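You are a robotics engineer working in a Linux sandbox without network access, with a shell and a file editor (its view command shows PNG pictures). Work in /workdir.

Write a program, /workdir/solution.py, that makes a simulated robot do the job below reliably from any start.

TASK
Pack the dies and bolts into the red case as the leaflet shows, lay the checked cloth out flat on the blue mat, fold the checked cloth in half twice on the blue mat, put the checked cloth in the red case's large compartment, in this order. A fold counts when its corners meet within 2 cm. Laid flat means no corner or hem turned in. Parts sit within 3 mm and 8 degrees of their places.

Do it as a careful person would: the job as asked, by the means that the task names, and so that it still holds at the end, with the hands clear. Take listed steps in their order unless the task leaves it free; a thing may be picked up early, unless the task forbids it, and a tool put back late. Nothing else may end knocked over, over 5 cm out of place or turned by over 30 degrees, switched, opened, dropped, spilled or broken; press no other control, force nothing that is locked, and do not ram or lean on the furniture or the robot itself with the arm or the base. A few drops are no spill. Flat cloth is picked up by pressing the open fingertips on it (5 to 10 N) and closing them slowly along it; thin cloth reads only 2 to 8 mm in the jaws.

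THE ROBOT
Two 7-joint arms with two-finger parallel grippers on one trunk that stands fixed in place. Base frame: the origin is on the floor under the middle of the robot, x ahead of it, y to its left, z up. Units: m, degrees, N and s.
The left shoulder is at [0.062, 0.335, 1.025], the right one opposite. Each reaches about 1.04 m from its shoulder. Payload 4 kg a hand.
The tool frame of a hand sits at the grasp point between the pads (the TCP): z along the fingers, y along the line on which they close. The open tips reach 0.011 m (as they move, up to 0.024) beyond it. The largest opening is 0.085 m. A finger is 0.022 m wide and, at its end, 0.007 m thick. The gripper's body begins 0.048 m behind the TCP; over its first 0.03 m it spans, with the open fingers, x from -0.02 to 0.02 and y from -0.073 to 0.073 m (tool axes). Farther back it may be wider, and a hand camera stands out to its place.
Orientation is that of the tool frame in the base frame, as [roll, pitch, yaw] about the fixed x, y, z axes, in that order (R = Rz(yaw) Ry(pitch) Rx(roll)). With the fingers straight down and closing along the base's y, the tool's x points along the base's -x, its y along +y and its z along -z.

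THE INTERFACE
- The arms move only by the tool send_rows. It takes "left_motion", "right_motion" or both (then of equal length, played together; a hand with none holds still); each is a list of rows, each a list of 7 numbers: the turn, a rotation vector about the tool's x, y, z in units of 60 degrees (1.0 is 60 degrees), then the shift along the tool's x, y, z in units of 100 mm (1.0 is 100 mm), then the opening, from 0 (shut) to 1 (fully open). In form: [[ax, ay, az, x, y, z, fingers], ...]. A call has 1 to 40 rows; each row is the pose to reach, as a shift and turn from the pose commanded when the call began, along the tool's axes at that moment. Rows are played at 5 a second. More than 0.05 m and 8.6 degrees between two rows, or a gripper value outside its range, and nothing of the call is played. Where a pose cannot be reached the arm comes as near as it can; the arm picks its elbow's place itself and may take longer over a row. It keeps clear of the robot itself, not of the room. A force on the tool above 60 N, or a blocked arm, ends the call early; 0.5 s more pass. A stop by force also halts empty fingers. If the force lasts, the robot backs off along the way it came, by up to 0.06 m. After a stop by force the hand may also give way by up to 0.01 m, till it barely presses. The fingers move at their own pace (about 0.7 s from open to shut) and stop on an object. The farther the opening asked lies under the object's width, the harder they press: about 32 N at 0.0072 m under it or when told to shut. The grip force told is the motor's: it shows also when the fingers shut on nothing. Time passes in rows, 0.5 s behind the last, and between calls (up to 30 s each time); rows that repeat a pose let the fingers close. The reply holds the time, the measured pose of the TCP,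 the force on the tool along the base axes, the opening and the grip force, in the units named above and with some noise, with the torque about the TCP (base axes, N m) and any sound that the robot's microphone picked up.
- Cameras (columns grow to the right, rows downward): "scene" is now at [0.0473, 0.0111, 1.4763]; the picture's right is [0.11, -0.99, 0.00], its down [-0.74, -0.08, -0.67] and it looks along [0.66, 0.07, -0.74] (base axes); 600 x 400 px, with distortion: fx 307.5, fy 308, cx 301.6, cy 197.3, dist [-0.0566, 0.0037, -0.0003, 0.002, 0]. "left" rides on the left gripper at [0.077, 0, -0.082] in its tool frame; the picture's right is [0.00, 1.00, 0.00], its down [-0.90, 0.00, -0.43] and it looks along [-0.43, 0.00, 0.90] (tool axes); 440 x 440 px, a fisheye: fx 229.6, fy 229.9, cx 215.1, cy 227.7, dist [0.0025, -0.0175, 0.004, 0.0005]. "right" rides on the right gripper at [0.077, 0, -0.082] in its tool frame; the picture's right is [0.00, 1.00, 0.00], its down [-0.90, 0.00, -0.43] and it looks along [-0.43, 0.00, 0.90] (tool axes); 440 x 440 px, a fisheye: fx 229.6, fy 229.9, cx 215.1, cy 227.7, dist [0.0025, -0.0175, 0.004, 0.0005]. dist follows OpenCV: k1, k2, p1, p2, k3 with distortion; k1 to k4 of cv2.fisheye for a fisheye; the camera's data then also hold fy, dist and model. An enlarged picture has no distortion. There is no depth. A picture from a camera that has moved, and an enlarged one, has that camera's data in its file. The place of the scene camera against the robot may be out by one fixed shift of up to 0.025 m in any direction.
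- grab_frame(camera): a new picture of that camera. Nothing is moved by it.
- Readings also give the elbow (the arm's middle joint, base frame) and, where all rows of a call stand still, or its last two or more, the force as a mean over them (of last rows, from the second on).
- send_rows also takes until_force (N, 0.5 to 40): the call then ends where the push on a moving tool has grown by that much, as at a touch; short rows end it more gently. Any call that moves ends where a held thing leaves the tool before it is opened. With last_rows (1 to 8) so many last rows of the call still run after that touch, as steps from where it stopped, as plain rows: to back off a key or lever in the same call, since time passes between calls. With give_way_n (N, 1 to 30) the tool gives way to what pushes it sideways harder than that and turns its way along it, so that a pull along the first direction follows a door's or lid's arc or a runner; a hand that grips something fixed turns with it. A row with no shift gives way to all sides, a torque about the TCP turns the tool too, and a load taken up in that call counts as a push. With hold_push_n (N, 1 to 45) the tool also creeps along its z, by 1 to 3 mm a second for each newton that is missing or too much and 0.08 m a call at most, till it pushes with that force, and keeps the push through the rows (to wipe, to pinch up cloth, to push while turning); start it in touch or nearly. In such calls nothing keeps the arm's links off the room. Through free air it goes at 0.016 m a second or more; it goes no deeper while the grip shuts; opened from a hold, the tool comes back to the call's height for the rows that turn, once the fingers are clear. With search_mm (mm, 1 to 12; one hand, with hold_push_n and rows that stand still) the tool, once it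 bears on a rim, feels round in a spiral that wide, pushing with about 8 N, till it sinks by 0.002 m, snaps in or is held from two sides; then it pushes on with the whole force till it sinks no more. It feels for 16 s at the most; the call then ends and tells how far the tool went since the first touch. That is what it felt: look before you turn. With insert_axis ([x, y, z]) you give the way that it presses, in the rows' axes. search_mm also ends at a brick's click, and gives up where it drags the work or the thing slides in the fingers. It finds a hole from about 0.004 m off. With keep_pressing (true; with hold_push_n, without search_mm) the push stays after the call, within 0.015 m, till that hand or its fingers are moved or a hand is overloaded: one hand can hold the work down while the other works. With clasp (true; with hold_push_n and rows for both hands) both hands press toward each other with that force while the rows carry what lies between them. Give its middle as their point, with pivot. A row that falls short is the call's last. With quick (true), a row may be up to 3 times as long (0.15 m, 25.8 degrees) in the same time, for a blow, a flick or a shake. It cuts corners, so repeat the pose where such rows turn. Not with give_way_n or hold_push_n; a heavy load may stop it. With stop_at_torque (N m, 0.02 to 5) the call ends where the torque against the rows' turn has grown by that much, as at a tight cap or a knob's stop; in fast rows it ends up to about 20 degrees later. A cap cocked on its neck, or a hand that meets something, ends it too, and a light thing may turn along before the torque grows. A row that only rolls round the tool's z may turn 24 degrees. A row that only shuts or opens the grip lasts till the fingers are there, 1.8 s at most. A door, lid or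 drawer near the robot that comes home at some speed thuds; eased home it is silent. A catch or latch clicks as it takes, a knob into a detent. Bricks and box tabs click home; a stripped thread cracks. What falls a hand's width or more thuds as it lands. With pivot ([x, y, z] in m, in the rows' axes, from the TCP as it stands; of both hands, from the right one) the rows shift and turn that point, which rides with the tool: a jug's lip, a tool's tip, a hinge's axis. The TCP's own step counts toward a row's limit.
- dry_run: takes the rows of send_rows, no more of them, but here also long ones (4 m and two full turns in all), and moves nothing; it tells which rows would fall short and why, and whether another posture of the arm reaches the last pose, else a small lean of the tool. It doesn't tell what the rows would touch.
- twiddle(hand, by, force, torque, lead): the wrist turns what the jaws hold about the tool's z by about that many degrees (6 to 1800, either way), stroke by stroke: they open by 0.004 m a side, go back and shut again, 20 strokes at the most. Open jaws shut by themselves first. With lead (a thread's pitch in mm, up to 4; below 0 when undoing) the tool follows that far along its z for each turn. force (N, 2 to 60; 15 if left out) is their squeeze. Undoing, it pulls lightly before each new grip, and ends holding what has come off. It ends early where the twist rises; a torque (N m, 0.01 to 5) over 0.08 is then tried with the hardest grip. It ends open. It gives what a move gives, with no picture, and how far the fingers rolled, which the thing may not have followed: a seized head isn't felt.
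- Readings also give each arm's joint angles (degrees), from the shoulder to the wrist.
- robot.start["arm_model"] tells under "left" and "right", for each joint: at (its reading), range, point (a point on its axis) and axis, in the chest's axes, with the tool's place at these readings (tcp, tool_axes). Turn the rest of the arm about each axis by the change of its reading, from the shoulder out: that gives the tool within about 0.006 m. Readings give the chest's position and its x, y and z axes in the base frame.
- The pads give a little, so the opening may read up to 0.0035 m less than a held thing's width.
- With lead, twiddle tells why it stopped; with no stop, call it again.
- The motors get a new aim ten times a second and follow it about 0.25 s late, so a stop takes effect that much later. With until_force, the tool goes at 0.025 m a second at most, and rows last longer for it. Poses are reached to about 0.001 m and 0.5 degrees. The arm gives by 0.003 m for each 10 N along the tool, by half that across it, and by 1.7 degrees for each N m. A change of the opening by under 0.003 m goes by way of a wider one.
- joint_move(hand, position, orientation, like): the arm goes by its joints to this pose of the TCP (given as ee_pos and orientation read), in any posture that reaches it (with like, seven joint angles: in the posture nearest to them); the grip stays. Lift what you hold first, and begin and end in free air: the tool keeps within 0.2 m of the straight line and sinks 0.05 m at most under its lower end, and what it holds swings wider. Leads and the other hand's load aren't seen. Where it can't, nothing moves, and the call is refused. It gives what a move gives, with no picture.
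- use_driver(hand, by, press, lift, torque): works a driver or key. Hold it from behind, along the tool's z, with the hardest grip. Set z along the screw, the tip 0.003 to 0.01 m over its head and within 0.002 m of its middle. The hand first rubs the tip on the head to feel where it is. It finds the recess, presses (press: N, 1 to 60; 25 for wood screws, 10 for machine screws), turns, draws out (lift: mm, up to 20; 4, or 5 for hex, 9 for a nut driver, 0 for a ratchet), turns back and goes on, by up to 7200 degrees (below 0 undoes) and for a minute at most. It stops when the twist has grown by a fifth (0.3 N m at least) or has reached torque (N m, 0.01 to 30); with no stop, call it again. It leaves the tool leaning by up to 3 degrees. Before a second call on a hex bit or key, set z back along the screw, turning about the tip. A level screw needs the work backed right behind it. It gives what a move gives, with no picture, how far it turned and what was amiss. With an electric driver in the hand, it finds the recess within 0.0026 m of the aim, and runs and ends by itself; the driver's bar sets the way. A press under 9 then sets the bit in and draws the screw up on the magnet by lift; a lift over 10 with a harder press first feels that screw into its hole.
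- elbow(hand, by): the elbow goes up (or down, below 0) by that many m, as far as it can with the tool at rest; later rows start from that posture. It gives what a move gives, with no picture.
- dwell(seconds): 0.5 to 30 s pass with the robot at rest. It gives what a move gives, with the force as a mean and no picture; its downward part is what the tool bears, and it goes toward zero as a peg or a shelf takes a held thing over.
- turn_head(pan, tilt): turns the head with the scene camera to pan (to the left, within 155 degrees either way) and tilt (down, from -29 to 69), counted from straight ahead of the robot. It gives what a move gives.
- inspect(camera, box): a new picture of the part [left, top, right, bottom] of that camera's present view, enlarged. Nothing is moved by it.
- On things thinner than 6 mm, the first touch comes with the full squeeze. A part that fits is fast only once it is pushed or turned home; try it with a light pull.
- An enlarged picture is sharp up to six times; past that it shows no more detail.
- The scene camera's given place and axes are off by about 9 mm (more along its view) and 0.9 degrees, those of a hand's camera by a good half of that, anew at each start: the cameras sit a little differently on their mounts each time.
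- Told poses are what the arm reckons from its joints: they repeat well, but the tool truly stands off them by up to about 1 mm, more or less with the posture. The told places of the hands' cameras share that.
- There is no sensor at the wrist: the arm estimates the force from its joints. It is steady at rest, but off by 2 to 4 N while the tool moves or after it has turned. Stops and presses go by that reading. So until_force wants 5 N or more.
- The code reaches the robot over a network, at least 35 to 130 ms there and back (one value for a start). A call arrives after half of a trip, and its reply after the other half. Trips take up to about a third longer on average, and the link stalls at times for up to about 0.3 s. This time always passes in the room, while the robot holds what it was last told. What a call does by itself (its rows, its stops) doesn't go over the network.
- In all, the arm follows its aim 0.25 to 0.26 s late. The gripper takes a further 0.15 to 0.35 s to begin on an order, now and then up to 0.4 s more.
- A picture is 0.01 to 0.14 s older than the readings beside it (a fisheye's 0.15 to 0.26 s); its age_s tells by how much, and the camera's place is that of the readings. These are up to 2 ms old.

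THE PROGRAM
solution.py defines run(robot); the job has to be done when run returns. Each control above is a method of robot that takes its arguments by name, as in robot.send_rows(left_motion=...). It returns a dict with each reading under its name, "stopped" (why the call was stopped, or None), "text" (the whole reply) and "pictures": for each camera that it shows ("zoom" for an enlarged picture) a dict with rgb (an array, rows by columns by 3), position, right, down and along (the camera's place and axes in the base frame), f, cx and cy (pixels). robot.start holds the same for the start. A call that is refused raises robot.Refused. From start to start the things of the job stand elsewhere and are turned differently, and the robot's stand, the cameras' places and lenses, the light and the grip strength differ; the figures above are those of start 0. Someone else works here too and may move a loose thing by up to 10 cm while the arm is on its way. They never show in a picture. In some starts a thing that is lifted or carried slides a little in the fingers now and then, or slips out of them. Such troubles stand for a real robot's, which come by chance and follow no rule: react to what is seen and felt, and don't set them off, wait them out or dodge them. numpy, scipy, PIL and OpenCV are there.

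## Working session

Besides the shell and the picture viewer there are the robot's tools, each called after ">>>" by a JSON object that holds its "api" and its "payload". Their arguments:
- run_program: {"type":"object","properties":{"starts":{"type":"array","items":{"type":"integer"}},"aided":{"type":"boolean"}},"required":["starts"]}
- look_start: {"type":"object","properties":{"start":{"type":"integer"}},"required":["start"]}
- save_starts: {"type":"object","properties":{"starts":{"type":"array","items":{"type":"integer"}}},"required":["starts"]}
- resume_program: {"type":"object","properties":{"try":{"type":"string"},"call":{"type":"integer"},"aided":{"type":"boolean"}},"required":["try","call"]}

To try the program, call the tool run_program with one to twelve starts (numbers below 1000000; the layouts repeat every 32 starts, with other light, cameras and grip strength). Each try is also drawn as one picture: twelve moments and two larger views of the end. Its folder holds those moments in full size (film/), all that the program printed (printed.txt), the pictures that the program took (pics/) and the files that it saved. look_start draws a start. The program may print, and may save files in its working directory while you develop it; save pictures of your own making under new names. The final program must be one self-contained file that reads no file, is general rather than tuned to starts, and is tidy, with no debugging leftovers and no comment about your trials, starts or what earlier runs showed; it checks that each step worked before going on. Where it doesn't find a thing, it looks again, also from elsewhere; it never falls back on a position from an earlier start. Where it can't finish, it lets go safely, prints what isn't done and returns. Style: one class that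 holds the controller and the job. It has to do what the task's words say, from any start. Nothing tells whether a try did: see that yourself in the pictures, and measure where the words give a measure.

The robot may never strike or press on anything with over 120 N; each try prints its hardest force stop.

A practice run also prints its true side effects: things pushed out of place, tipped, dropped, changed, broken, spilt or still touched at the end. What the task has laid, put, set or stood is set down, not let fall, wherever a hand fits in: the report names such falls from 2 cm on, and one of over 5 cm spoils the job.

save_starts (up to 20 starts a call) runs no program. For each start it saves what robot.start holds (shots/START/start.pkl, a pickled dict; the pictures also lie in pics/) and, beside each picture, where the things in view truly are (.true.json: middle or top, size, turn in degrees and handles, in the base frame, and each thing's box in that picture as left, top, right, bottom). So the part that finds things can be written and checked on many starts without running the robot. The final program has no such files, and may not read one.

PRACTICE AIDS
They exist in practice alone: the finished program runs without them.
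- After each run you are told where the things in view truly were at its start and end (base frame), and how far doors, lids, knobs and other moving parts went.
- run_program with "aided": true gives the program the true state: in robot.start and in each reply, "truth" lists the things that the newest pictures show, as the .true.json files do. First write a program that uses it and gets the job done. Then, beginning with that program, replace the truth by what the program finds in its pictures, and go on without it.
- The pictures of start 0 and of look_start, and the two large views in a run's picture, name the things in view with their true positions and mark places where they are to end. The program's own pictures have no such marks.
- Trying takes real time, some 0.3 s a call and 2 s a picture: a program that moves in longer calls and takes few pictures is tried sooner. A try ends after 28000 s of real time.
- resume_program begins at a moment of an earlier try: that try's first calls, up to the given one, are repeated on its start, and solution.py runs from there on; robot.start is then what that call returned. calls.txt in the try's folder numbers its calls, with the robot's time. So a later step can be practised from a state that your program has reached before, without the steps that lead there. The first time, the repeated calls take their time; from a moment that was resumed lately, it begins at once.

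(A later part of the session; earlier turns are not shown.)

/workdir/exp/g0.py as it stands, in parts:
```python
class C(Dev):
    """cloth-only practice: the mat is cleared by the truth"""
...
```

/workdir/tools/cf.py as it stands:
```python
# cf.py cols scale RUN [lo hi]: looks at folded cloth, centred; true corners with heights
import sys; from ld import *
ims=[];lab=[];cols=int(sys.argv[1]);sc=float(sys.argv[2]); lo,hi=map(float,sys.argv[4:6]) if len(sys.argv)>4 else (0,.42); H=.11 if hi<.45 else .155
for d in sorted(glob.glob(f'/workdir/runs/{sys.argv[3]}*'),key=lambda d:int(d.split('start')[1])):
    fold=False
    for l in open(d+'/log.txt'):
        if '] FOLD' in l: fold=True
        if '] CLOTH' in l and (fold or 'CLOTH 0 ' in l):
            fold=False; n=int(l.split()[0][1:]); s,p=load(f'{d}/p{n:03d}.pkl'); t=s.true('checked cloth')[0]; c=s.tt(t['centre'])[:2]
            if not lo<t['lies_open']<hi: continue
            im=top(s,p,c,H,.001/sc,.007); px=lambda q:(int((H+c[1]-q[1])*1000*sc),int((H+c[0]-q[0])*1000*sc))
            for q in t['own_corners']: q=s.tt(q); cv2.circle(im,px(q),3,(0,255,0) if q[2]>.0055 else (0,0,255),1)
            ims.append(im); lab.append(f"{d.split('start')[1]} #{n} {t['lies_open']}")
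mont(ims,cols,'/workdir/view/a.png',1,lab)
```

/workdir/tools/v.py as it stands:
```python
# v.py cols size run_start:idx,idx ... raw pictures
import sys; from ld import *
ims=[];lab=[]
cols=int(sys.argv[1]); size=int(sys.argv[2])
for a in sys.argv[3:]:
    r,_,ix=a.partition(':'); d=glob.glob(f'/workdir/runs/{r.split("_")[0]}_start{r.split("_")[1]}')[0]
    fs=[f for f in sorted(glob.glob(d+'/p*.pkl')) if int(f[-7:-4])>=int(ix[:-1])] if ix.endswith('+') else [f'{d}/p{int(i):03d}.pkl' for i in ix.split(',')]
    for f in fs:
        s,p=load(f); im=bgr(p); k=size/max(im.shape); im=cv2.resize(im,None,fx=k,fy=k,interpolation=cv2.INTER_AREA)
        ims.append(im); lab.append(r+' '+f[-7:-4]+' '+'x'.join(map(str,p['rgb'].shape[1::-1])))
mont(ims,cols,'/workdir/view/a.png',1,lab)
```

>>> {"api": "run_program", "payload": {"starts": [96,100,101,105,108,111,115,116,117,118,120,121], "aided": true}}

```text
start 96: the program ran to its end; ended at 59 s after 21 calls; force stops 0; side effects: none; picture: runs/032_start96/film.png
truly, at the start (base frame, m): small socket die middle [0.655, 0.153, 0.753], turned -171.0 degrees; small spigot die middle [0.769, 0.407, 0.751], turned -178.0 degrees; medium socket die middle [0.614, 0.371, 0.752], turned 76.0 degrees; medium spigot die middle [0.58, 0.11, 0.754], turned -173.0 degrees; large socket die middle [0.65, 0.44, 0.753], turned 52.0 degrees; large spigot die middle [0.711, 0.267, 0.753], turned -32.0 degrees; die bolt middle [0.615, 0.311, 0.761], turned -170.0 degrees; die bolt middle [0.56, 0.465, 0.761], turned -113.0 degrees; checked cloth middle [0.848, 0.346, 0.755], its own corners [[0.811, 0.43, 0.741], [0.884, 0.404, 0.746], [0.824, 0.227, 0.743], [0.753, 0.37, 0.742]], 31% lying open; blue mat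 top [0.697, 0.06, 0.742], turned -90.0 degrees; red case's large compartment top [0.629, -0.245, 0.744], turned -90.0 degrees; red die case middle [0.692, -0.245, 0.752], turned -90.0 degrees
truly, at the end (base frame, m): small socket die middle [0.517, 0.34, 0.751], turned -171.0 degrees; small spigot die middle [0.769, 0.407, 0.751], turned -178.0 degrees; medium socket die middle [0.614, 0.371, 0.752], turned 76.0 degrees; medium spigot die middle [0.58, 0.11, 0.754], turned -173.0 degrees; large socket die middle [0.65, 0.44, 0.753], turned 52.0 degrees; large spigot die middle [0.711, 0.267, 0.753], turned -32.0 degrees; die bolt middle [0.615, 0.311, 0.761], turned -170.0 degrees; die bolt middle [0.56, 0.465, 0.761], turned -113.0 degrees; checked cloth middle [0.848, 0.346, 0.755], its own corners [[0.811, 0.43, 0.741], [0.884, 0.404, 0.746], [0.824, 0.227, 0.743], [0.753, 0.37, 0.742]], 31% lying open; blue mat top [0.697, 0.06, 0.742], turned -90.0 degrees; red case's large compartment top [0.629, -0.245, 0.744], turned -90.0 degrees; red die case middle [0.692, -0.245, 0.752], turned -90.0 degrees
EXC

start 100: the program ran to its end; ended at 57 s after 20 calls; force stops 0; side effects: dc medium spigot is still touched; dc medium spigot does not stay where it was left; picture: runs/032_start100/film.png
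truly, at the start (base frame, m): small socket die middle [0.692, 0.46, 0.751], turned -163.0 degrees; small spigot die middle [0.568, 0.158, 0.753], turned 110.0 degrees; medium socket die middle [0.516, 0.31, 0.752], turned 93.0 degrees; medium spigot die middle [0.736, 0.265, 0.752], turned -91.0 degrees; large socket die middle [0.615, 0.418, 0.753], turned -166.0 degrees; large spigot die middle [0.609, 0.29, 0.753], turned 169.0 degrees; die bolt middle [0.552, 0.371, 0.761], turned 34.0 degrees; die bolt middle [0.74, 0.352, 0.761], turned -72.0 degrees; checked cloth middle [0.851, 0.351, 0.758], its own corners [[0.829, 0.436, 0.744], [0.881, 0.409, 0.743], [0.794, 0.253, 0.741], [0.768, 0.373, 0.741]], 27% lying open; blue mat top [0.697, 0.06, 0.742], turned -90.0 degrees; red case's large compartment top [0.629, -0.245, 0.744], turned -90.0 degrees; red die case middle [0.692, -0.245, 0.752], turned -90.0 degrees
truly, at the end (base frame, m): small socket die middle [0.692, 0.46, 0.751], turned -163.0 degrees; small spigot die middle [0.568, 0.158, 0.753], turned 110.0 degrees; medium socket die middle [0.516, 0.31, 0.752], turned 93.0 degrees; medium spigot die middle [0.576, 0.344, 0.787], turned -95.0 degrees; large socket die middle [0.615, 0.418, 0.753], turned -166.0 degrees; large spigot die middle [0.605, 0.302, 0.753], turned 167.0 degrees; die bolt middle [0.527, 0.365, 0.745], turned -134.0 degrees; die bolt middle [0.74, 0.352, 0.761], turned -72.0 degrees; checked cloth middle [0.851, 0.351, 0.758], its own corners [[0.829, 0.436, 0.744], [0.881, 0.409, 0.743], [0.794, 0.253, 0.741], [0.768, 0.373, 0.741]], 27% lying open; blue mat top [0.697, 0.06, 0.742], turned -90.0 degrees; red case's large compartment top [0.629, -0.245, 0.744], turned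 -90.0 degrees
EXC

start 101: the program ran to its end; ended at 918 s after 319 calls; force stops 0; side effects: dc cloth is still touched; picture: runs/032_start101/film.png
truly, at the start (base frame, m): small socket die middle [0.592, -0.2, 0.751], turned 176.0 degrees; small spigot die middle [0.518, -0.204, 0.751], turned 150.0 degrees; medium socket die middle [0.492, -0.404, 0.754], turned -176.0 degrees; medium spigot die middle [0.487, -0.273, 0.754], turned 97.0 degrees; large socket die middle [0.663, -0.156, 0.753], turned 10.0 degrees; large spigot die middle [0.786, -0.28, 0.753], turned -60.0 degrees; die bolt middle [0.615, -0.281, 0.761], turned 22.0 degrees; die bolt middle [0.686, -0.209, 0.761], turned -25.0 degrees; checked cloth middle [0.815, -0.399, 0.759], its own corners [[0.868, -0.315, 0.744], [0.87, -0.389, 0.744], [0.72, -0.411, 0.741], [0.76, -0.322, 0.741]], 28% lying open; blue mat top [0.5, -0.486, 0.742], turned -135.0 degrees; red case's large compartment top [0.236, -0.653, 0.744], turned -135.0 degrees; red die case middle [0.281, -0.698, 0.752], turned -135.0 degrees; leaflet middle [0.756, -0.761, 0.873], turned -123.0 degrees
truly, at the end (base frame, m): small socket die middle [0.592, -0.2, 0.751], turned 176.0 degrees; small spigot die middle [0.518, -0.204, 0.751], turned 150.0 degrees; medium socket die middle [0.6, -0.131, 0.752], turned -179.0 degrees; medium spigot die middle [0.641, -0.229, 0.752], turned 97.0 degrees; large socket die middle [0.663, -0.156, 0.753], turned 10.0 degrees; large spigot die middle [0.786, -0.28, 0.753], turned -60.0 degrees; die bolt middle [0.615, -0.281, 0.761], turned 22.0 degrees; die bolt middle [0.686, -0.209, 0.761], turned -25.0 degrees; checked cloth middle [0.471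, -0.513, 0.744], its own corners [[0.646, -0.543, 0.756], [0.499, -0.334, 0.753], [0.284, -0.478, 0.743], [0.448, -0.66, 0.751]], 96% lying open; blue mat top [0.5, -0.486, 0.742], turned -135.0 degrees; red case's large compartment top [0.236, -0.653, 0.744], turned -135.0 degrees; red die case middle [0.281, -0.698, 0.752], turned -135.0 degrees; leaflet middle [0.756, -0.761, 0.873], turned -123.0 degrees
EXC

start 105: the program ran to its end; ended at 53 s after 18 calls; force stops 0; side effects: none; picture: runs/032_start105/film.png
truly, at the start (base frame, m): small socket die middle [0.54, 0.316, 0.751], turned -68.0 degrees; small spigot die middle [0.511, 0.461, 0.751], turned 160.0 degrees; medium socket die middle [0.606, 0.364, 0.752], turned -45.0 degrees; medium spigot die middle [0.625, 0.223, 0.754], turned 134.0 degrees; large socket die middle [0.535, 0.193, 0.755], turned -95.0 degrees; large spigot die middle [0.724, 0.261, 0.753], turned -82.0 degrees; die bolt middle [0.7, 0.454, 0.761], turned -22.0 degrees; die bolt middle [0.578, 0.448, 0.761], turned -113.0 degrees; checked cloth middle [0.863, 0.3, 0.756], its own corners [[0.835, 0.382, 0.744], [0.898, 0.366, 0.742], [0.868, 0.161, 0.743], [0.779, 0.333, 0.741]], 30% lying open; blue mat top [0.697, 0.06, 0.742], turned -90.0 degrees; red case's large compartment top [0.629, -0.245, 0.744], turned -90.0 degrees
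truly, at the end (base frame, m): small socket die middle [0.54, 0.316, 0.751], turned -68.0 degrees; small spigot die middle [0.511, 0.461, 0.751], turned 160.0 degrees; medium socket die middle [0.606, 0.364, 0.752], turned -45.0 degrees; medium spigot die middle [0.53, 0.389, 0.752], turned 132.0 degrees; large socket die middle [0.535, 0.193, 0.755], turned -95.0 degrees; large spigot die middle [0.724, 0.261, 0.753], turned -82.0 degrees; die bolt middle [0.7, 0.454, 0.761], turned -22.0 degrees; die bolt middle [0.578, 0.448, 0.761], turned -113.0 degrees; checked cloth middle [0.863, 0.3, 0.756], its own corners [[0.835, 0.382, 0.744], [0.898, 0.366, 0.742], [0.868, 0.161, 0.743], [0.779, 0.333, 0.741]], 30% lying open; blue mat top [0.697, 0.06, 0.742], turned -90.0 degrees; red case's large compartment top [0.629, -0.245, 0.744], turned -90.0 degrees; red die case middle [0.692, -0.245, 0.752], turned -90.0 degrees
EXC

start 108: the program ran to its end; ended at 573 s after 204 calls; force stops 0; side effects: none; picture: runs/032_start108/film.png
truly, at the start (base frame, m): small socket die middle [0.667, 0.452, 0.751], turned 177.0 degrees; small spigot die middle [0.665, 0.158, 0.753], turned 128.0 degrees; medium socket die middle [0.579, 0.097, 0.754], turned -178.0 degrees; medium spigot die middle [0.594, 0.413, 0.752], turned -5.0 degrees; large socket die middle [0.609, 0.309, 0.753], turned -93.0 degrees; large spigot die middle [0.535, 0.288, 0.753], turned 85.0 degrees; die bolt middle [0.546, 0.392, 0.761], turned 74.0 degrees; die bolt middle [0.537, 0.429, 0.761], turned 42.0 degrees; checked cloth middle [0.828, 0.332, 0.757], its own corners [[0.83, 0.417, 0.745], [0.884, 0.374, 0.749], [0.742, 0.257, 0.741], [0.769, 0.372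, 0.741]], 25% lying open; blue mat top [0.697, 0.06, 0.742], turned -90.0 degrees; red case's large compartment top [0.629, -0.245, 0.744], turned -90.0 degrees; red die case middle [0.692, -0.245, 0.752], turned -90.0 degrees
truly, at the end (base frame, m): small socket die middle [0.667, 0.452, 0.751], turned 177.0 degrees; small spigot die middle [0.592, 0.233, 0.753], turned 109.0 degrees; medium socket die middle [0.558, 0.341, 0.752], turned -177.0 degrees; medium spigot die middle [0.594, 0.413, 0.752], turned -5.0 degrees; large socket die middle [0.608, 0.309, 0.753], turned -92.0 degrees; large spigot die middle [0.535, 0.288, 0.753], turned 85.0 degrees; die bolt middle [0.546, 0.392, 0.761], turned 74.0 degrees; die bolt middle [0.537, 0.429, 0.761], turned 42.0 degrees; checked cloth middle [0.636, -0.243, 0.748], its own corners [[0.585, -0.173, 0.745], [0.584, -0.173, 0.745], [0.574, -0.172, 0.752], [0.573, -0.192, 0.75]], 26% lying open; blue mat top [0.697, 0.06, 0.742], turned -90.0 degrees; red case's large compartment top [0.629, -0.245, 0.744], turned -90.0 degrees; red die case middle [0.692, -0.245, 0.752], turned -90.0 degrees

start 111: the program ran to its end; ended at 903 s after 312 calls; force stops 0; side effects: none; picture: runs/032_start111/film.png
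truly, at the start (base frame, m): small socket die middle [0.695, 0.282, 0.751], turned 53.0 degrees; small spigot die middle [0.623, 0.409, 0.751], turned 45.0 degrees; medium socket die middle [0.623, 0.114, 0.754], turned -98.0 degrees; medium spigot die middle [0.63, 0.221, 0.754], turned -8.0 degrees; large socket die middle [0.521, 0.417, 0.753], turned -86.0 degrees; large spigot die middle [0.756, 0.428, 0.753], turned 34.0 degrees; die bolt middle [0.659, 0.454, 0.761], turned -129.0 degrees; die bolt middle [0.614, 0.357, 0.761], turned -71.0 degrees; checked cloth middle [0.842, 0.368, 0.756], its own corners [[0.801, 0.444, 0.743], [0.867, 0.427, 0.742], [0.807, 0.256, 0.741], [0.779, 0.409, 0.741]], 25% lying open; blue mat top [0.697, 0.06, 0.742], turned -90.0 degrees; red case's large compartment top [0.629, -0.245, 0.744], turned -90.0 degrees
truly, at the end (base frame, m): small socket die middle [0.695, 0.282, 0.751], turned 53.0 degrees; small spigot die middle [0.623, 0.409, 0.751], turned 45.0 degrees; medium socket die middle [0.519, 0.322, 0.752], turned -102.0 degrees; medium spigot die middle [0.633, 0.234, 0.754], turned -15.0 degrees; large socket die middle [0.521, 0.417, 0.753], turned -86.0 degrees; large spigot die middle [0.756, 0.428, 0.753], turned 34.0 degrees; die bolt middle [0.659, 0.454, 0.761], turned -129.0 degrees; die bolt middle [0.614, 0.357, 0.761], turned -71.0 degrees; checked cloth middle [0.599, -0.223, 0.757], its own corners [[0.618, -0.122, 0.741], [0.569, -0.318, 0.745], [0.598, -0.35, 0.783], [0.496, -0.133, 0.747]], 42% lying open; blue mat top [0.697, 0.06, 0.742], turned -90.0 degrees; red case's large compartment top [0.629, -0.245, 0.744], turned -90.0 degrees; red die case middle [0.692, -0.245, 0.752],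 turned -90.0 degrees

start 115: the program ran to its end; ended at 661 s after 217 calls; force stops 0; side effects: none; picture: runs/032_start115/film.png
truly, at the start (base frame, m): small socket die middle [0.553, 0.272, 0.751], turned -146.0 degrees; small spigot die middle [0.67, 0.214, 0.753], turned -39.0 degrees; medium socket die middle [0.661, 0.447, 0.752], turned -75.0 degrees; medium spigot die middle [0.739, 0.26, 0.752], turned -175.0 degrees; large socket die middle [0.555, 0.43, 0.753], turned 38.0 degrees; large spigot die middle [0.589, 0.361, 0.753], turned -172.0 degrees; die bolt middle [0.54, 0.339, 0.761], turned -66.0 degrees; die bolt middle [0.74, 0.351, 0.761], turned 126.0 degrees; checked cloth middle [0.824, 0.358, 0.757], its own corners [[0.784, 0.428, 0.742], [0.849, 0.425, 0.744], [0.789, 0.257, 0.741], [0.74, 0.379, 0.741]], 26% lying open; blue mat top [0.697, 0.06, 0.742], turned -90.0 degrees; red case's large compartment top [0.629, -0.245, 0.744], turned -90.0 degrees
truly, at the end (base frame, m): small socket die middle [0.553, 0.272, 0.751], turned -146.0 degrees; small spigot die middle [0.625, 0.227, 0.753], turned -11.0 degrees; medium socket die middle [0.661, 0.447, 0.752], turned -75.0 degrees; medium spigot die middle [0.626, 0.32, 0.752], turned -174.0 degrees; large socket die middle [0.555, 0.43, 0.753], turned 38.0 degrees; large spigot die middle [0.589, 0.361, 0.753], turned -172.0 degrees; die bolt middle [0.54, 0.339, 0.761], turned -66.0 degrees; die bolt middle [0.74, 0.351, 0.761], turned 126.0 degrees; checked cloth middle [0.63, -0.258, 0.749], its own corners [[0.587, -0.331, 0.745], [0.581, -0.333, 0.746], [0.572, -0.333, 0.751], [0.606, -0.308, 0.748]], 25% lying open; blue mat top [0.697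, 0.06, 0.742], turned -90.0 degrees; red case's large compartment top [0.629, -0.245, 0.744], turned -90.0 degrees; red die case middle [0.692, -0.245, 0.752], turned -90.0 degrees

start 116: the program ran to its end; ended at 911 s after 319 calls; force stops 0; side effects: dc cloth is still touched; picture: runs/032_start116/film.png
truly, at the start (base frame, m): small socket die middle [0.513, 0.339, 0.751], turned 77.0 degrees; small spigot die middle [0.724, 0.444, 0.751], turned 44.0 degrees; medium socket die middle [0.552, 0.405, 0.752], turned 141.0 degrees; medium spigot die middle [0.58, 0.126, 0.754], turned 157.0 degrees; large socket die middle [0.576, 0.314, 0.753], turned -151.0 degrees; large spigot die middle [0.564, 0.206, 0.755], turned 10.0 degrees; die bolt middle [0.614, 0.446, 0.761], turned -124.0 degrees; die bolt middle [0.765, 0.421, 0.761], turned 21.0 degrees; checked cloth middle [0.84, 0.383, 0.757], its own corners [[0.798, 0.452, 0.741], [0.865, 0.441, 0.744], [0.846, 0.256, 0.741], [0.748, 0.392, 0.744]], 29% lying open; blue mat top [0.697, 0.06, 0.742], turned -90.0 degrees; red case's large compartment top [0.629, -0.245, 0.744], turned -90.0 degrees
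truly, at the end (base frame, m): small socket die middle [0.513, 0.339, 0.751], turned 77.0 degrees; small spigot die middle [0.724, 0.444, 0.751], turned 44.0 degrees; medium socket die middle [0.552, 0.405, 0.752], turned 141.0 degrees; medium spigot die middle [0.628, 0.376, 0.752], turned 157.0 degrees; large socket die middle [0.576, 0.314, 0.753], turned -151.0 degrees; large spigot die middle [0.627, 0.321, 0.753], turned 11.0 degrees; die bolt middle [0.614, 0.446, 0.761], turned -124.0 degrees; checked cloth middle [0.708, -0.012, 0.744], its own corners [[0.81, 0.139, 0.748], [0.565, 0.096, 0.744], [0.597, -0.145, 0.741], [0.858, -0.117, 0.751]], 95% lying open; blue mat top [0.697, 0.06, 0.742], turned -90.0 degrees; red case's large compartment top [0.629, -0.245, 0.744], turned -90.0 degrees; red die case middle [0.692, -0.245, 0.752], turned -90.0 degrees; leaflet middle [1.043, -0.066, 0.873], turned -82.0 degrees
EXC

start 117: the program ran to its end; ended at 750 s after 259 calls; force stops 0; side effects: none; picture: runs/032_start117/film.png
truly, at the start (base frame, m): small socket die middle [0.63, 0.111, 0.753], turned 96.0 degrees; small spigot die middle [0.51, 0.394, 0.751], turned 59.0 degrees; medium socket die middle [0.571, 0.432, 0.752], turned 113.0 degrees; medium spigot die middle [0.588, 0.328, 0.752], turned 51.0 degrees; large socket die middle [0.524, 0.322, 0.753], turned 66.0 degrees; large spigot die middle [0.665, 0.203, 0.755], turned 86.0 degrees; die bolt middle [0.579, 0.379, 0.761], turned 116.0 degrees; die bolt middle [0.639, 0.277, 0.761], turned 170.0 degrees; checked cloth middle [0.798, 0.32, 0.755], its own corners [[0.785, 0.407, 0.746], [0.848, 0.381, 0.741], [0.723, 0.222, 0.743], [0.742, 0.371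, 0.741]], 27% lying open; blue mat top [0.697, 0.06, 0.742], turned -90.0 degrees; red case's large compartment top [0.629, -0.245, 0.744], turned -90.0 degrees; red die case middle [0.692, -0.245, 0.752], turned -90.0 degrees
truly, at the end (base frame, m): small socket die middle [0.641, 0.425, 0.751], turned 105.0 degrees; small spigot die middle [0.51, 0.393, 0.751], turned 59.0 degrees; medium socket die middle [0.572, 0.431, 0.752], turned 113.0 degrees; medium spigot die middle [0.588, 0.328, 0.752], turned 51.0 degrees; large socket die middle [0.524, 0.322, 0.753], turned 66.0 degrees; large spigot die middle [0.627, 0.361, 0.753], turned 86.0 degrees; die bolt middle [0.545, 0.382, 0.745], turned 117.0 degrees; die bolt middle [0.639, 0.277, 0.761], turned 170.0 degrees; checked cloth middle [0.634, -0.265, 0.749], its own corners [[0.582, -0.334, 0.745], [0.6, -0.334, 0.762], [0.573, -0.333, 0.745], [0.579, -0.327, 0.748]], 26% lying open; blue mat top [0.697, 0.06, 0.742], turned -90.0 degrees; red case's large compartment top [0.629, -0.245, 0.744], turned -90.0 degrees; red die case middle [0.692, -0.245, 0.752], turned -90.0 degrees

start 118: the program ran to its end; ended at 925 s after 307 calls; force stops 1, the hardest at 78 N; side effects: dc cloth is still touched; picture: runs/032_start118/film.png
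truly, at the start (base frame, m): small socket die middle [0.556, 0.17, 0.753], turned 147.0 degrees; small spigot die middle [0.688, 0.281, 0.751], turned -109.0 degrees; medium socket die middle [0.545, 0.435, 0.752], turned 165.0 degrees; medium spigot die middle [0.539, 0.311, 0.752], turned -112.0 degrees; large socket die middle [0.611, 0.307, 0.753], turned -6.0 degrees; large spigot die middle [0.627, 0.175, 0.755], turned 121.0 degrees; die bolt middle [0.628, 0.415, 0.761], turned -124.0 degrees; die bolt middle [0.74, 0.341, 0.761], turned 25.0 degrees; checked cloth middle [0.835, 0.363, 0.757], its own corners [[0.807, 0.45, 0.741], [0.858, 0.403, 0.741], [0.819, 0.248, 0.741], [0.735, 0.385, 0.741]], 33% lying open; blue mat top [0.697, 0.06, 0.742], turned -90.0 degrees; red case's large compartment top [0.629, -0.245, 0.744], turned -90.0 degrees; red die case middle [0.692, -0.245, 0.752], turned -90.0 degrees
truly, at the end (base frame, m): small socket die middle [0.576, 0.37, 0.751], turned 147.0 degrees; small spigot die middle [0.688, 0.281, 0.751], turned -109.0 degrees; medium socket die middle [0.545, 0.435, 0.752], turned 165.0 degrees; medium spigot die middle [0.539, 0.311, 0.752], turned -112.0 degrees; large socket die middle [0.611, 0.307, 0.753], turned -6.0 degrees; large spigot die middle [0.516, 0.381, 0.753], turned 121.0 degrees; die bolt middle [0.628, 0.415, 0.761], turned -124.0 degrees; die bolt middle [0.74, 0.341, 0.761], turned 25.0 degrees; checked cloth middle [0.702, 0.031, 0.744], its own corners [[0.832, 0.163, 0.743], [0.836, -0.097, 0.743], [0.576, -0.1, 0.743], [0.58, 0.148, 0.752]], 98% lying open; blue mat top [0.697, 0.06, 0.742], turned -90.0 degrees; red case's large compartment top [0.629, -0.245, 0.744], turned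 -90.0 degrees; leaflet middle [1.048, 0.035, 0.873], turned -101.0 degrees; red die case middle [0.692, -0.245, 0.752], turned -90.0 degrees
EXC

start 120: the program ran to its end; ended at 882 s after 286 calls; force stops 1, the hardest at 62 N; side effects: dc cloth is still touched; picture: runs/032_start120/film.png
truly, at the start (base frame, m): small socket die middle [0.588, 0.481, 0.751], turned 87.0 degrees; small spigot die middle [0.729, 0.53, 0.751], turned 86.0 degrees; medium socket die middle [0.775, 0.285, 0.754], turned 89.0 degrees; medium spigot die middle [0.732, 0.398, 0.752], turned -48.0 degrees; large socket die middle [0.665, 0.207, 0.755], turned 115.0 degrees; large spigot die middle [0.599, 0.422, 0.753], turned 150.0 degrees; die bolt middle [0.647, 0.512, 0.761], turned -145.0 degrees; die bolt middle [0.558, 0.532, 0.761], turned -76.0 degrees; checked cloth middle [0.853, 0.429, 0.757], its own corners [[0.823, 0.515, 0.747], [0.883, 0.501, 0.745], [0.844, 0.3, 0.743], [0.748, 0.436, 0.745]], 31% lying open; blue mat top [0.697, 0.16, 0.742], turned -90.0 degrees; red case's large compartment top [0.629, -0.145, 0.744], turned -90.0 degrees
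truly, at the end (base frame, m): small socket die middle [0.588, 0.481, 0.751], turned 87.0 degrees; small spigot die middle [0.729, 0.53, 0.751], turned 86.0 degrees; medium socket die middle [0.518, 0.428, 0.752], turned 88.0 degrees; medium spigot die middle [0.732, 0.398, 0.752], turned -48.0 degrees; large socket die middle [0.515, 0.49, 0.753], turned 115.0 degrees; large spigot die middle [0.599, 0.422, 0.753], turned 150.0 degrees; die bolt middle [0.647, 0.512, 0.761], turned -145.0 degrees; die bolt middle [0.558, 0.532, 0.761], turned -76.0 degrees; checked cloth middle [0.555, 0.15, 0.754], its own corners [[0.558, 0.188, 0.742], [0.489, 0.133, 0.747], [0.582, 0.071, 0.758], [0.547, 0.235, 0.768]], 21% lying open; blue mat top [0.697, 0.16, 0.742], turned -90.0 degrees; red case's large compartment top [0.629, -0.145, 0.744], turned -90.0 degrees; red die case middle [0.692, -0.145, 0.752], turned -90.0 degrees
EXC

start 121: the program ran to its end; ended at 917 s after 315 calls; force stops 0; side effects: none; picture: runs/032_start121/film.png
truly, at the start (base frame, m): small socket die middle [0.573, 0.142, 0.753], turned -41.0 degrees; small spigot die middle [0.766, 0.41, 0.751], turned 102.0 degrees; medium socket die middle [0.683, 0.265, 0.752], turned -108.0 degrees; medium spigot die middle [0.622, 0.287, 0.752], turned -94.0 degrees; large socket die middle [0.551, 0.441, 0.753], turned -5.0 degrees; large spigot die middle [0.613, 0.348, 0.753], turned -13.0 degrees; die bolt middle [0.648, 0.455, 0.761], turned 150.0 degrees; die bolt middle [0.546, 0.315, 0.761], turned 42.0 degrees; checked cloth middle [0.836, 0.289, 0.757], its own corners [[0.802, 0.376, 0.746], [0.871, 0.354, 0.742], [0.783, 0.185, 0.743], [0.767, 0.284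, 0.741]], 22% lying open; blue mat top [0.697, 0.06, 0.742], turned -90.0 degrees; red case's large compartment top [0.629, -0.245, 0.744], turned -90.0 degrees; red die case middle [0.692, -0.245, 0.752], turned -90.0 degrees
truly, at the end (base frame, m): small socket die middle [0.516, 0.38, 0.751], turned -41.0 degrees; small spigot die middle [0.766, 0.41, 0.751], turned 102.0 degrees; medium socket die middle [0.683, 0.265, 0.752], turned -108.0 degrees; medium spigot die middle [0.622, 0.287, 0.752], turned -94.0 degrees; large socket die middle [0.551, 0.441, 0.753], turned -5.0 degrees; large spigot die middle [0.613, 0.348, 0.753], turned -13.0 degrees; die bolt middle [0.648, 0.455, 0.761], turned 150.0 degrees; die bolt middle [0.546, 0.315, 0.761], turned 42.0 degrees; checked cloth middle [0.665, 0.065, 0.745], its own corners [[0.536, -0.045, 0.743], [0.574, 0.172, 0.747], [0.791, 0.198, 0.744], [0.787, -0.048, 0.742]], 89% lying open; blue mat top [0.697, 0.06, 0.742], turned -90.0 degrees; red case's large compartment top [0.629, -0.245, 0.744], turned -90.0 degrees; red die case middle [0.692, -0.245, 0.752], turned -90.0 degrees; leaflet middle [1.059, 0.038, 0.873], turned -74.0 degrees
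EXC
```

```bash
cd /workdir; for s in 96 100 105; do tail -2 runs/032_start$s/log.txt | head -1 | cut -c1-200; done; cat > tools/fs.py <<'E'
# fs.py RUN [v]: fold log, with corner offsets (mm) from the corner stack's mean
import sys,re,glob,ast,numpy as np
for d in sorted(glob.glob(f'/workdir/runs/{sys.argv[1]}*'),key=lambda d:int(d.split('start')[1])):
    o=[d.split('start')[1]]; on=False; t0=0; ev=''
    for l in open(d+'/log.txt'):
        if not l.startswith('['):
            if 'Error' in l and not l.startswith(' '): o.append(ev+' '+l.strip()[:80]); ev=''
            continue
        n=l.split(' ')[0][1:]
        if '] VAR' in l: on=True; o.append(ev+'\n  '+l.split('VAR')[1].strip()+' #'+n+' '+l.split()[1]); ev=''
        elif '] PAIR' in l: ev+=('\n  ' if on else '')+' L'+{'90':'','0':'y','180':'y'}[l.split()[6]]; on=False
        elif '] SMOOTH' in l: ev+=' s'
        elif '] TROUBLE' in l: ev+=' <<#'+n+l.split('TROUBLE')[1].strip()[:60]+'>>'
        elif '] CLOTH' in l:
            m=re.search(r'CLOTH (\S+) (\[\[.*\]\]) \(?([\d.]*)',l);C=np.array(ast.literal_eval(m[2]))*1000
            if not on: ev+='%d'%(float(m[3] or 0)*100); continue
            D=sorted((np.linalg.norm((C[i]-C[j])[:2]),np.linalg.norm(C[i]-C[j])) for i in range(4) for j in range(i))
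            o.append(f'|#{n} {m[3][1:]}'+(' <%.0f,%.0f>'%(D[-1][0],max(x[1] for x in D)) if D[-1][0]<200 else ' (%.0f %.0f)'%(D[0][0],D[1][0])))
        elif on and '] flaw' in l: o.append('f%.0f'%(1000*float(l.split()[-1])))
        elif on and '] FOLD shift' in l: o.append('SHIFT')
        elif '] STOWED' in l: o.append("STOW%.2f,%.3f"%tuple(map(float,l.split()[-2:])))
    print(' '.join(o),ev)
E
python3 tools/fs.py 032; cd tools; python3 cf.py 6 1.1 032 0 .42
```

```text
RuntimeError: an arm is held up (row 2: joint 4 at its end (1 is at the shoulder); short by 0.022 m)
RuntimeError: an arm is held up (stopped in row 1 (left hand): the arm was blocked (upper arm on something outside); the commanded pose is now the measured one)
RuntimeError: an arm is held up (stopped in row 1 (left hand): the arm was blocked; the commanded pose is now the measured one)
96  RuntimeError: an arm is held up (row 2: joint 4 at its end (1 is at the shoulder 
100  RuntimeError: an arm is held up (stopped in row 1 (left hand): the arm was block 
101 37 Ly59 Ly65 Ly71 Ly74 Ly72 Ly69 Ly73 Ly76 Ly71 Ly70 Ly7542 Ly43 Ly80 s89 s95 s95 s95 s s96 Ly92 s s97 s s96 s96 Ly91 s s97 s97 s s97 Ly86 s95 s95 Ly77 Ly81 s s93 s96 s95 Ly87 s96 s TimeoutError: cap 
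105  RuntimeError: an arm is held up (stopped in row 1 (left hand): the arm was block 
108 36 L68 L86 s91 s90 s92 L78 L71 L76 L77 L86 s93 s95 s95 s97 s96 L93 s96 s97 s99
  direct #171 488s |#180 .5 (4 5) f5 |#188 .51 (2 11) |#197 .26 <17,18> f12 SHIFT STOW0.26,0.000 |#204  <22,23> 
111 38 L47 L89 s93 s97 s99 s99 s98 L93 s98 s97 s98
  direct #109 321s |#117 .5 (3 4) f7 |#125 .5 (3 6) |#131 .48 (5 9) |#139 .48 (4 9) |#145 .46 (5 13) |#153 .47 (5 12) |#159 .47 (5 12) f95  <<#153the arms cannot reach the crease>>
   L46 L44 L84 s85 s87 L85 s85 s87 L82 s88 s88 s89 L85 s85 s86 L95 s97
  edge #279 810s |#290 .5 (8 9) f5 |#295 .5 (8 13) |#304 .27 <37,38> f15 SHIFT STOW0.30,0.230 |#312  (43 122) 
115 28 L50 L70 L80 L67 L51 L56 L75 L87 s93 s95 s85 L92 s92 s96 s96 s95 L91 s95 s97 s97
  edge #187 578s |#195 .5 (3 6) f7 |#200 .51 (7 12) |#209 .25 <17,17> f11 SHIFT STOW0.26,0.000 |#217  <42,42> 
116 42 L79 L93 s96 s96 s98 s99 s99 L95 s99 s98
  edge #103 283s |#113 .52 (10 12) f8 |#118 .52 (9 16) |#127 .26 <22,22> f10 SHIFT |#135 .27 <18,18> |#142 .24 <191,192> f111 
   L30 L28 L37 L76 L76 L78 L85 s84 s94 L89 s96 s96 s96 L89 s95 s96 s96 L92 s90 s95
  direct #289 832s |#297 .49 (5 10) f20 |#299 .49 (5 10) |#301 .49 (5 10) f96 
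   L94 s94 s TimeoutError: cap 
117 46 L60 L90 s96 s99 s97 s98 s98 L93 s99 s100 s99
  direct #115 329s |#124 .5 (6 8) f7 |#132 .5 (1 14) |#138 .45 (6 11) |#146 .45 (5 14) |#155 .25 <46,46> f15 SHIFT |#162 .26 <50,50> |#169 .29 (35 36) f154 
   L53 L51 L81 s89 s98 s98 s98
  edge #217 628s |#226 .51 (4 4) f5 |#231 .49 (4 5) |#237 .46 (3 9) |#242 .46 (6 9) |#251 .24 <16,16> f13 SHIFT STOW0.26,0.000 |#259  <27,32> 
118 31 L <<#38an arm is held up (stopped in row 27 (left hand): the force >>26 L33 L39 L41 L37 L38 L38 L69 L69 L60 L71 L80 s88 s91 s96 s95 s96 L91 s94 s96 s97 s96 L92 s91 s93 s96 s96 s98 s97 L90 s98 s95 s95 L92 s97 s98 s TimeoutError: cap 
120 28 L32 L38 L56 L68 L79 s87 s88 L88 s89 s92 s97 s96 s97
  edge #129 399s |#137 .51 (5 6) f5 |#142 .49 (5 9) |#151 .26 <30,30> f11 SHIFT |#159 .31 <136,136> |#165 .3 <131,131> f112 
   L <<#170an arm is held up (stopped in row 27 (left hand): the force >>2134 L91 s95 s97 s96
  direct #220 662s |#228 .5 (15 30) f25 |#230 .5 (15 30) |#232 .5 (15 30) f110 
   L47 L51 L55 L54 L <<#272an arm is held up (stopped in row 30 (left hand): the arm wa>>22 TimeoutError: cap 
121 41 L38 L42 L42 L65 L90 s91 s92 L94 s95 s97 s99 s98
  direct #118 362s |#127 .51 (3 4) f7 |#135 .5 (3 5) |#141 .47 (4 6) |#149 .47 (3 6) |#155 .47 (3 6) f97  <<#149the arms cannot reach the crease>>
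   L49 L46 L43 L92 s91 s95 s96 s93
  edge #215 626s |#223 .88 (226 231) f72 |#225 .88 (226 231) |#227 .88 (226 231) f26 |#233 .97 (255 257) f9 |#239 .97 (259 261) f6  s s
  edge #239 686s |#247 .51 (3 4) f7 |#252 .51 (4 9) |#258 .47 (8 8) |#263 .48 (8 8) |#269 .48 (8 8) f95  <<#263the arms cannot reach the crease>>
   L47 L44 L49 L54 L89 s TimeoutError: cap 
```

View /workdir/view/a.png

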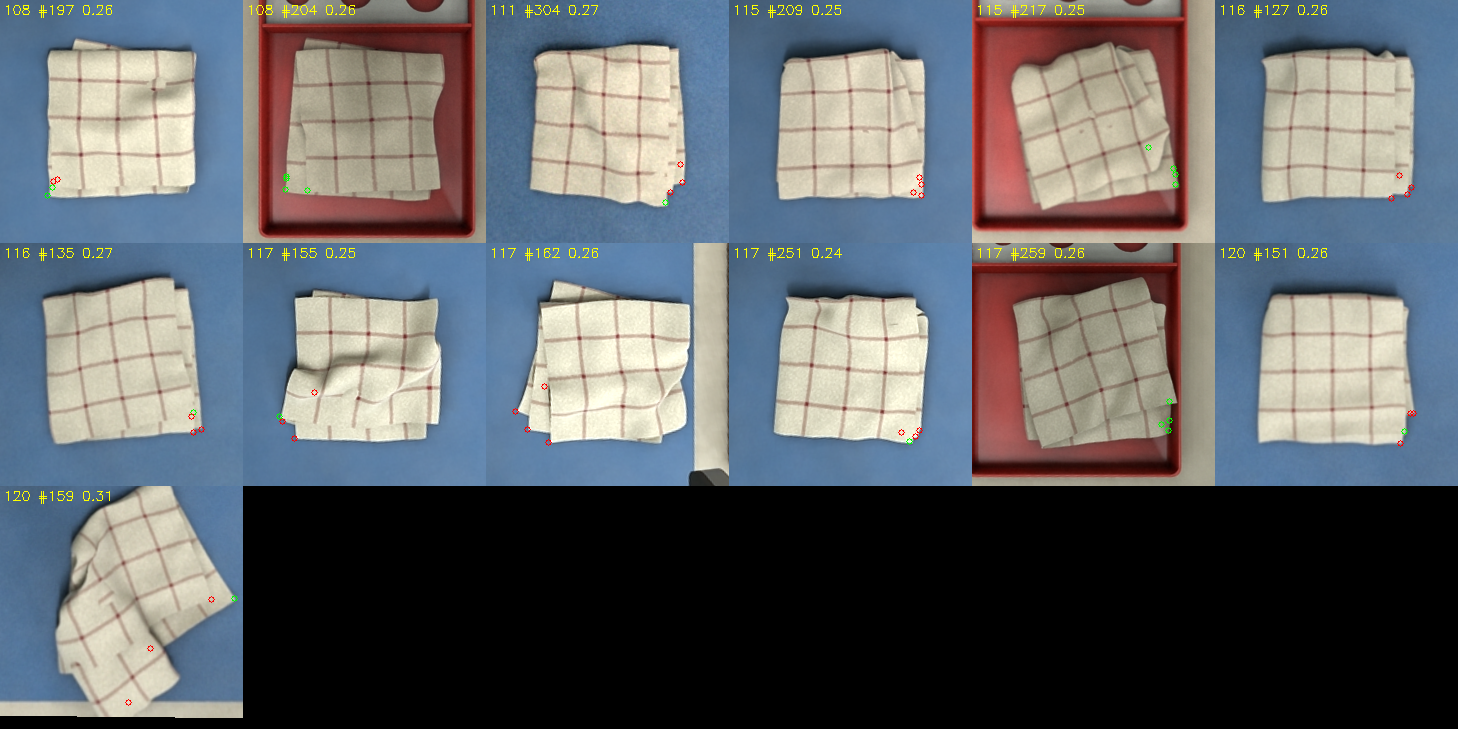

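```bash
cd /workdir; cat > tools/hs.py <<'E'
# hs.py RUN_START from to: corner log (first corner absolute, the others relative)
import sys,re,ast,numpy as np
for a in sys.argv[1:]:
    r,_,ix=a.partition(':'); lo,hi=map(int,ix.split('-')) if ix else (0,9999); print('==',a)
    for l in open('/workdir/runs/%s_start%s/log.txt'%tuple(r.split('_'))):
        if l.startswith('[') and lo<=int(l.split()[0][1:])<=hi:
            if '] HANG' in l or '] CLOTH' in l:
                m=re.search(r'(\[\[.*\]\])(.*)',l); C=np.array(ast.literal_eval(m[1]))*(1000 if '] CLOTH' in l else 1)
                print(l.split()[0][1:],l.split()[4] if 'HANG' in l else 'look',' '.join('%d,%d,%d'%tuple(c) for c in C.round()),m[2].replace('0.0','.0').replace(' ',''))
            elif 'stopped' in l or '] X' in l or 'TROUBLE' in l: print(l[:12],l[l.index('stopped'):][:110].strip() if 'stopped' in l else l[12:200].strip())
        elif 'Error' in l: print(l[:200])
E
python3 tools/hs.py 032_111:290-304 032_120:137-159 032_116:113-135 032_121:127-141; for s in 111 116 117 121; do grep -m1 -A14 "] VAR" runs/032_start$s/log.txt | grep -m1 CLOTH | cut -c1-20;  grep -m1 "] VAR" runs/032_start$s/log.txt; done; cd tools; python3 v.py 4 360 032_111:$(ls ../runs/032_start111/p{299,300,301}.pkl 2>/dev/null | head -1 | grep -oE '[0-9]{3}.pkl' | cut -c1-3) 032_120:$(ls ../runs/032_start120/p{146,147,148}.pkl 2>/dev/null | head -1 | grep -oE '[0-9]{3}.pkl' | cut -c1-3) 032_116:$(ls ../runs/032_start116/p{122,123,124}.pkl 2>/dev/null | head -1 | grep -oE '[0-9]{3}.pkl' | cut -c1-3),$(ls ../runs/032_start116/p{130,131,132}.pkl 2>/dev/null | head -1 | grep -oE '[0-9]{3}.pkl' | cut -c1-3)
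```

```text
== 032_111:290-304
290 look -128,-131,5 -129,-123,12 -128,138,6 -120,133,3 (0.5,0.755)
293 stroke -128,-131,5 -128,-118,13 -128,133,6 -120,133,3 .015[.0008,.0853]
295 look -128,-131,5 -128,-118,13 -128,133,6 -120,133,3 (0.5,0.755)
298 pinch -131,-116,6 -130,-99,13 -124,124,8 -124,119,3 .03[.0016,.002]
299 carry -233,-72,41 -227,-64,63 -283,-46,36 -236,-61,39 0.173[.0016,.002]
301 carry -124,-69,3 -108,-67,3 -143,-52,12 -133,-58,3 .029[.0016,.002]
304 look -124,-69,3 -108,-67,3 -142,-53,11 -133,-58,3 (0.27,0.761)
== 032_120:137-159
137 look -132,-137,3 -131,125,10 -128,129,3 -128,-133,4 (0.51,0.754)
140 stroke -132,-131,3 -131,119,10 -128,128,3 -127,-132,3 .013[.0016,.0848]
142 look -132,-131,3 -131,119,10 -128,128,3 -127,-132,3 (0.49,0.753)
145 pinch -129,-119,3 -128,108,10 -128,117,3 -128,-118,3 .031[.0016,.0016]
146 carry -232,-69,51 -260,-64,48 -254,-64,34 -247,-65,52 0.175[.0016,.0016]
148 carry -113,-71,3 -129,-62,10 -140,-58,3 -112,-68,4 .028[.0016,.0016]
151 look -113,-71,3 -129,-62,10 -140,-58,3 -113,-68,4 (0.26,0.768)
152 over -113,-71,3 -129,-62,10 -140,-58,3 -113,-68,4 .028[.0848,.0405]
153 clamp -111,-71,3 -116,-61,9 -130,-58,3 -106,-68,4 .027[.0848,.0084]
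154 carry -296,-60,77 -313,-38,84 -142,-13,3 -135,-28,3 0.195[.0848,.0016]
156 carry -89,-116,7 -90,-94,4 -184,-19,3 -135,-39,2 .053[.0848,.0016]
159 look -89,-116,7 -90,-95,4 -184,-19,3 -135,-39,2 (0.31,0.779)
    if self.readings['clock']>self.CAP or time.time()-self.t0>self.REAL or os.path.exists('/workdir/STOP'): raise TimeoutError('cap')

TimeoutError: cap

== 032_116:113-135
113 look -134,-132,3 -126,134,4 -116,141,3 -134,-122,9 (0.52,0.754)
116 stroke -134,-132,3 -126,135,4 -117,137,4 -133,-116,7 .015[.0024,.0852]
118 look -134,-132,3 -126,135,4 -117,137,4 -133,-116,7 (0.52,0.755)
121 pinch -137,-115,3 -126,121,3 -111,125,4 -132,-99,9 .032[.0019,.0016]
122 carry -240,-67,41 -253,-64,40 -254,-44,41 -225,-52,55 0.177[.0019,.0016]
124 carry -126,-69,5 -132,-65,5 -134,-51,5 -114,-58,3 .032[.0019,.0016]
127 look -126,-69,5 -132,-65,5 -135,-51,5 -114,-58,3 (0.26,0.768)
128 over -126,-69,5 -132,-65,5 -135,-51,5 -114,-58,3 .028[.0848,.0404]
129 clamp -122,-70,6 -124,-66,5 -106,-65,8 -111,-59,3 .029[.0848,.0019]
130 carry -234,-88,51 -251,-85,49 -250,-78,63 -220,-71,60 0.184[.0848,.0019]
132 carry -125,-82,5 -128,-74,5 -109,-75,8 -114,-72,3 .039[.0848,.0019]
135 look -124,-81,5 -127,-74,4 -109,-74,8 -113,-72,3 (0.27,0.759)
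    if self.readings['clock']>self.CAP or time.time()-self.t0>self.REAL or os.path.exists('/workdir/STOP'): raise TimeoutError('cap')

TimeoutError: cap

== 032_121:127-141
127 look -130,-133,3 -132,131,4 -130,135,3 -131,-130,3 (0.51,0.751)
130 stroke -130,-133,3 -132,131,4 -130,135,3 -131,-130,3 .011[.0036,.0852]
133 stroke -129,-129,3 -131,126,4 -130,131,3 -130,-126,3 .011[.0016,.0852]
135 look -129,-129,3 -131,126,4 -130,131,3 -130,-126,3 (0.5,0.751)
138 pinch -112,-128,5 -118,123,4 -117,127,3 -118,-126,4 .027[.0016,.0]
141 look -113,-129,5 -118,125,4 -117,129,3 -118,-126,4 (0.47,0.764)
    if self.readings['clock']>self.CAP or time.time()-self.t0>self.REAL or os.path.exists('/workdir/STOP'): raise TimeoutError('cap')

TimeoutError: cap

[109 321s 709r] VAR direct
[103 283s 646r] VAR edge
[115 329s 670r] VAR direct
[118 362s 897r] VAR direct
```

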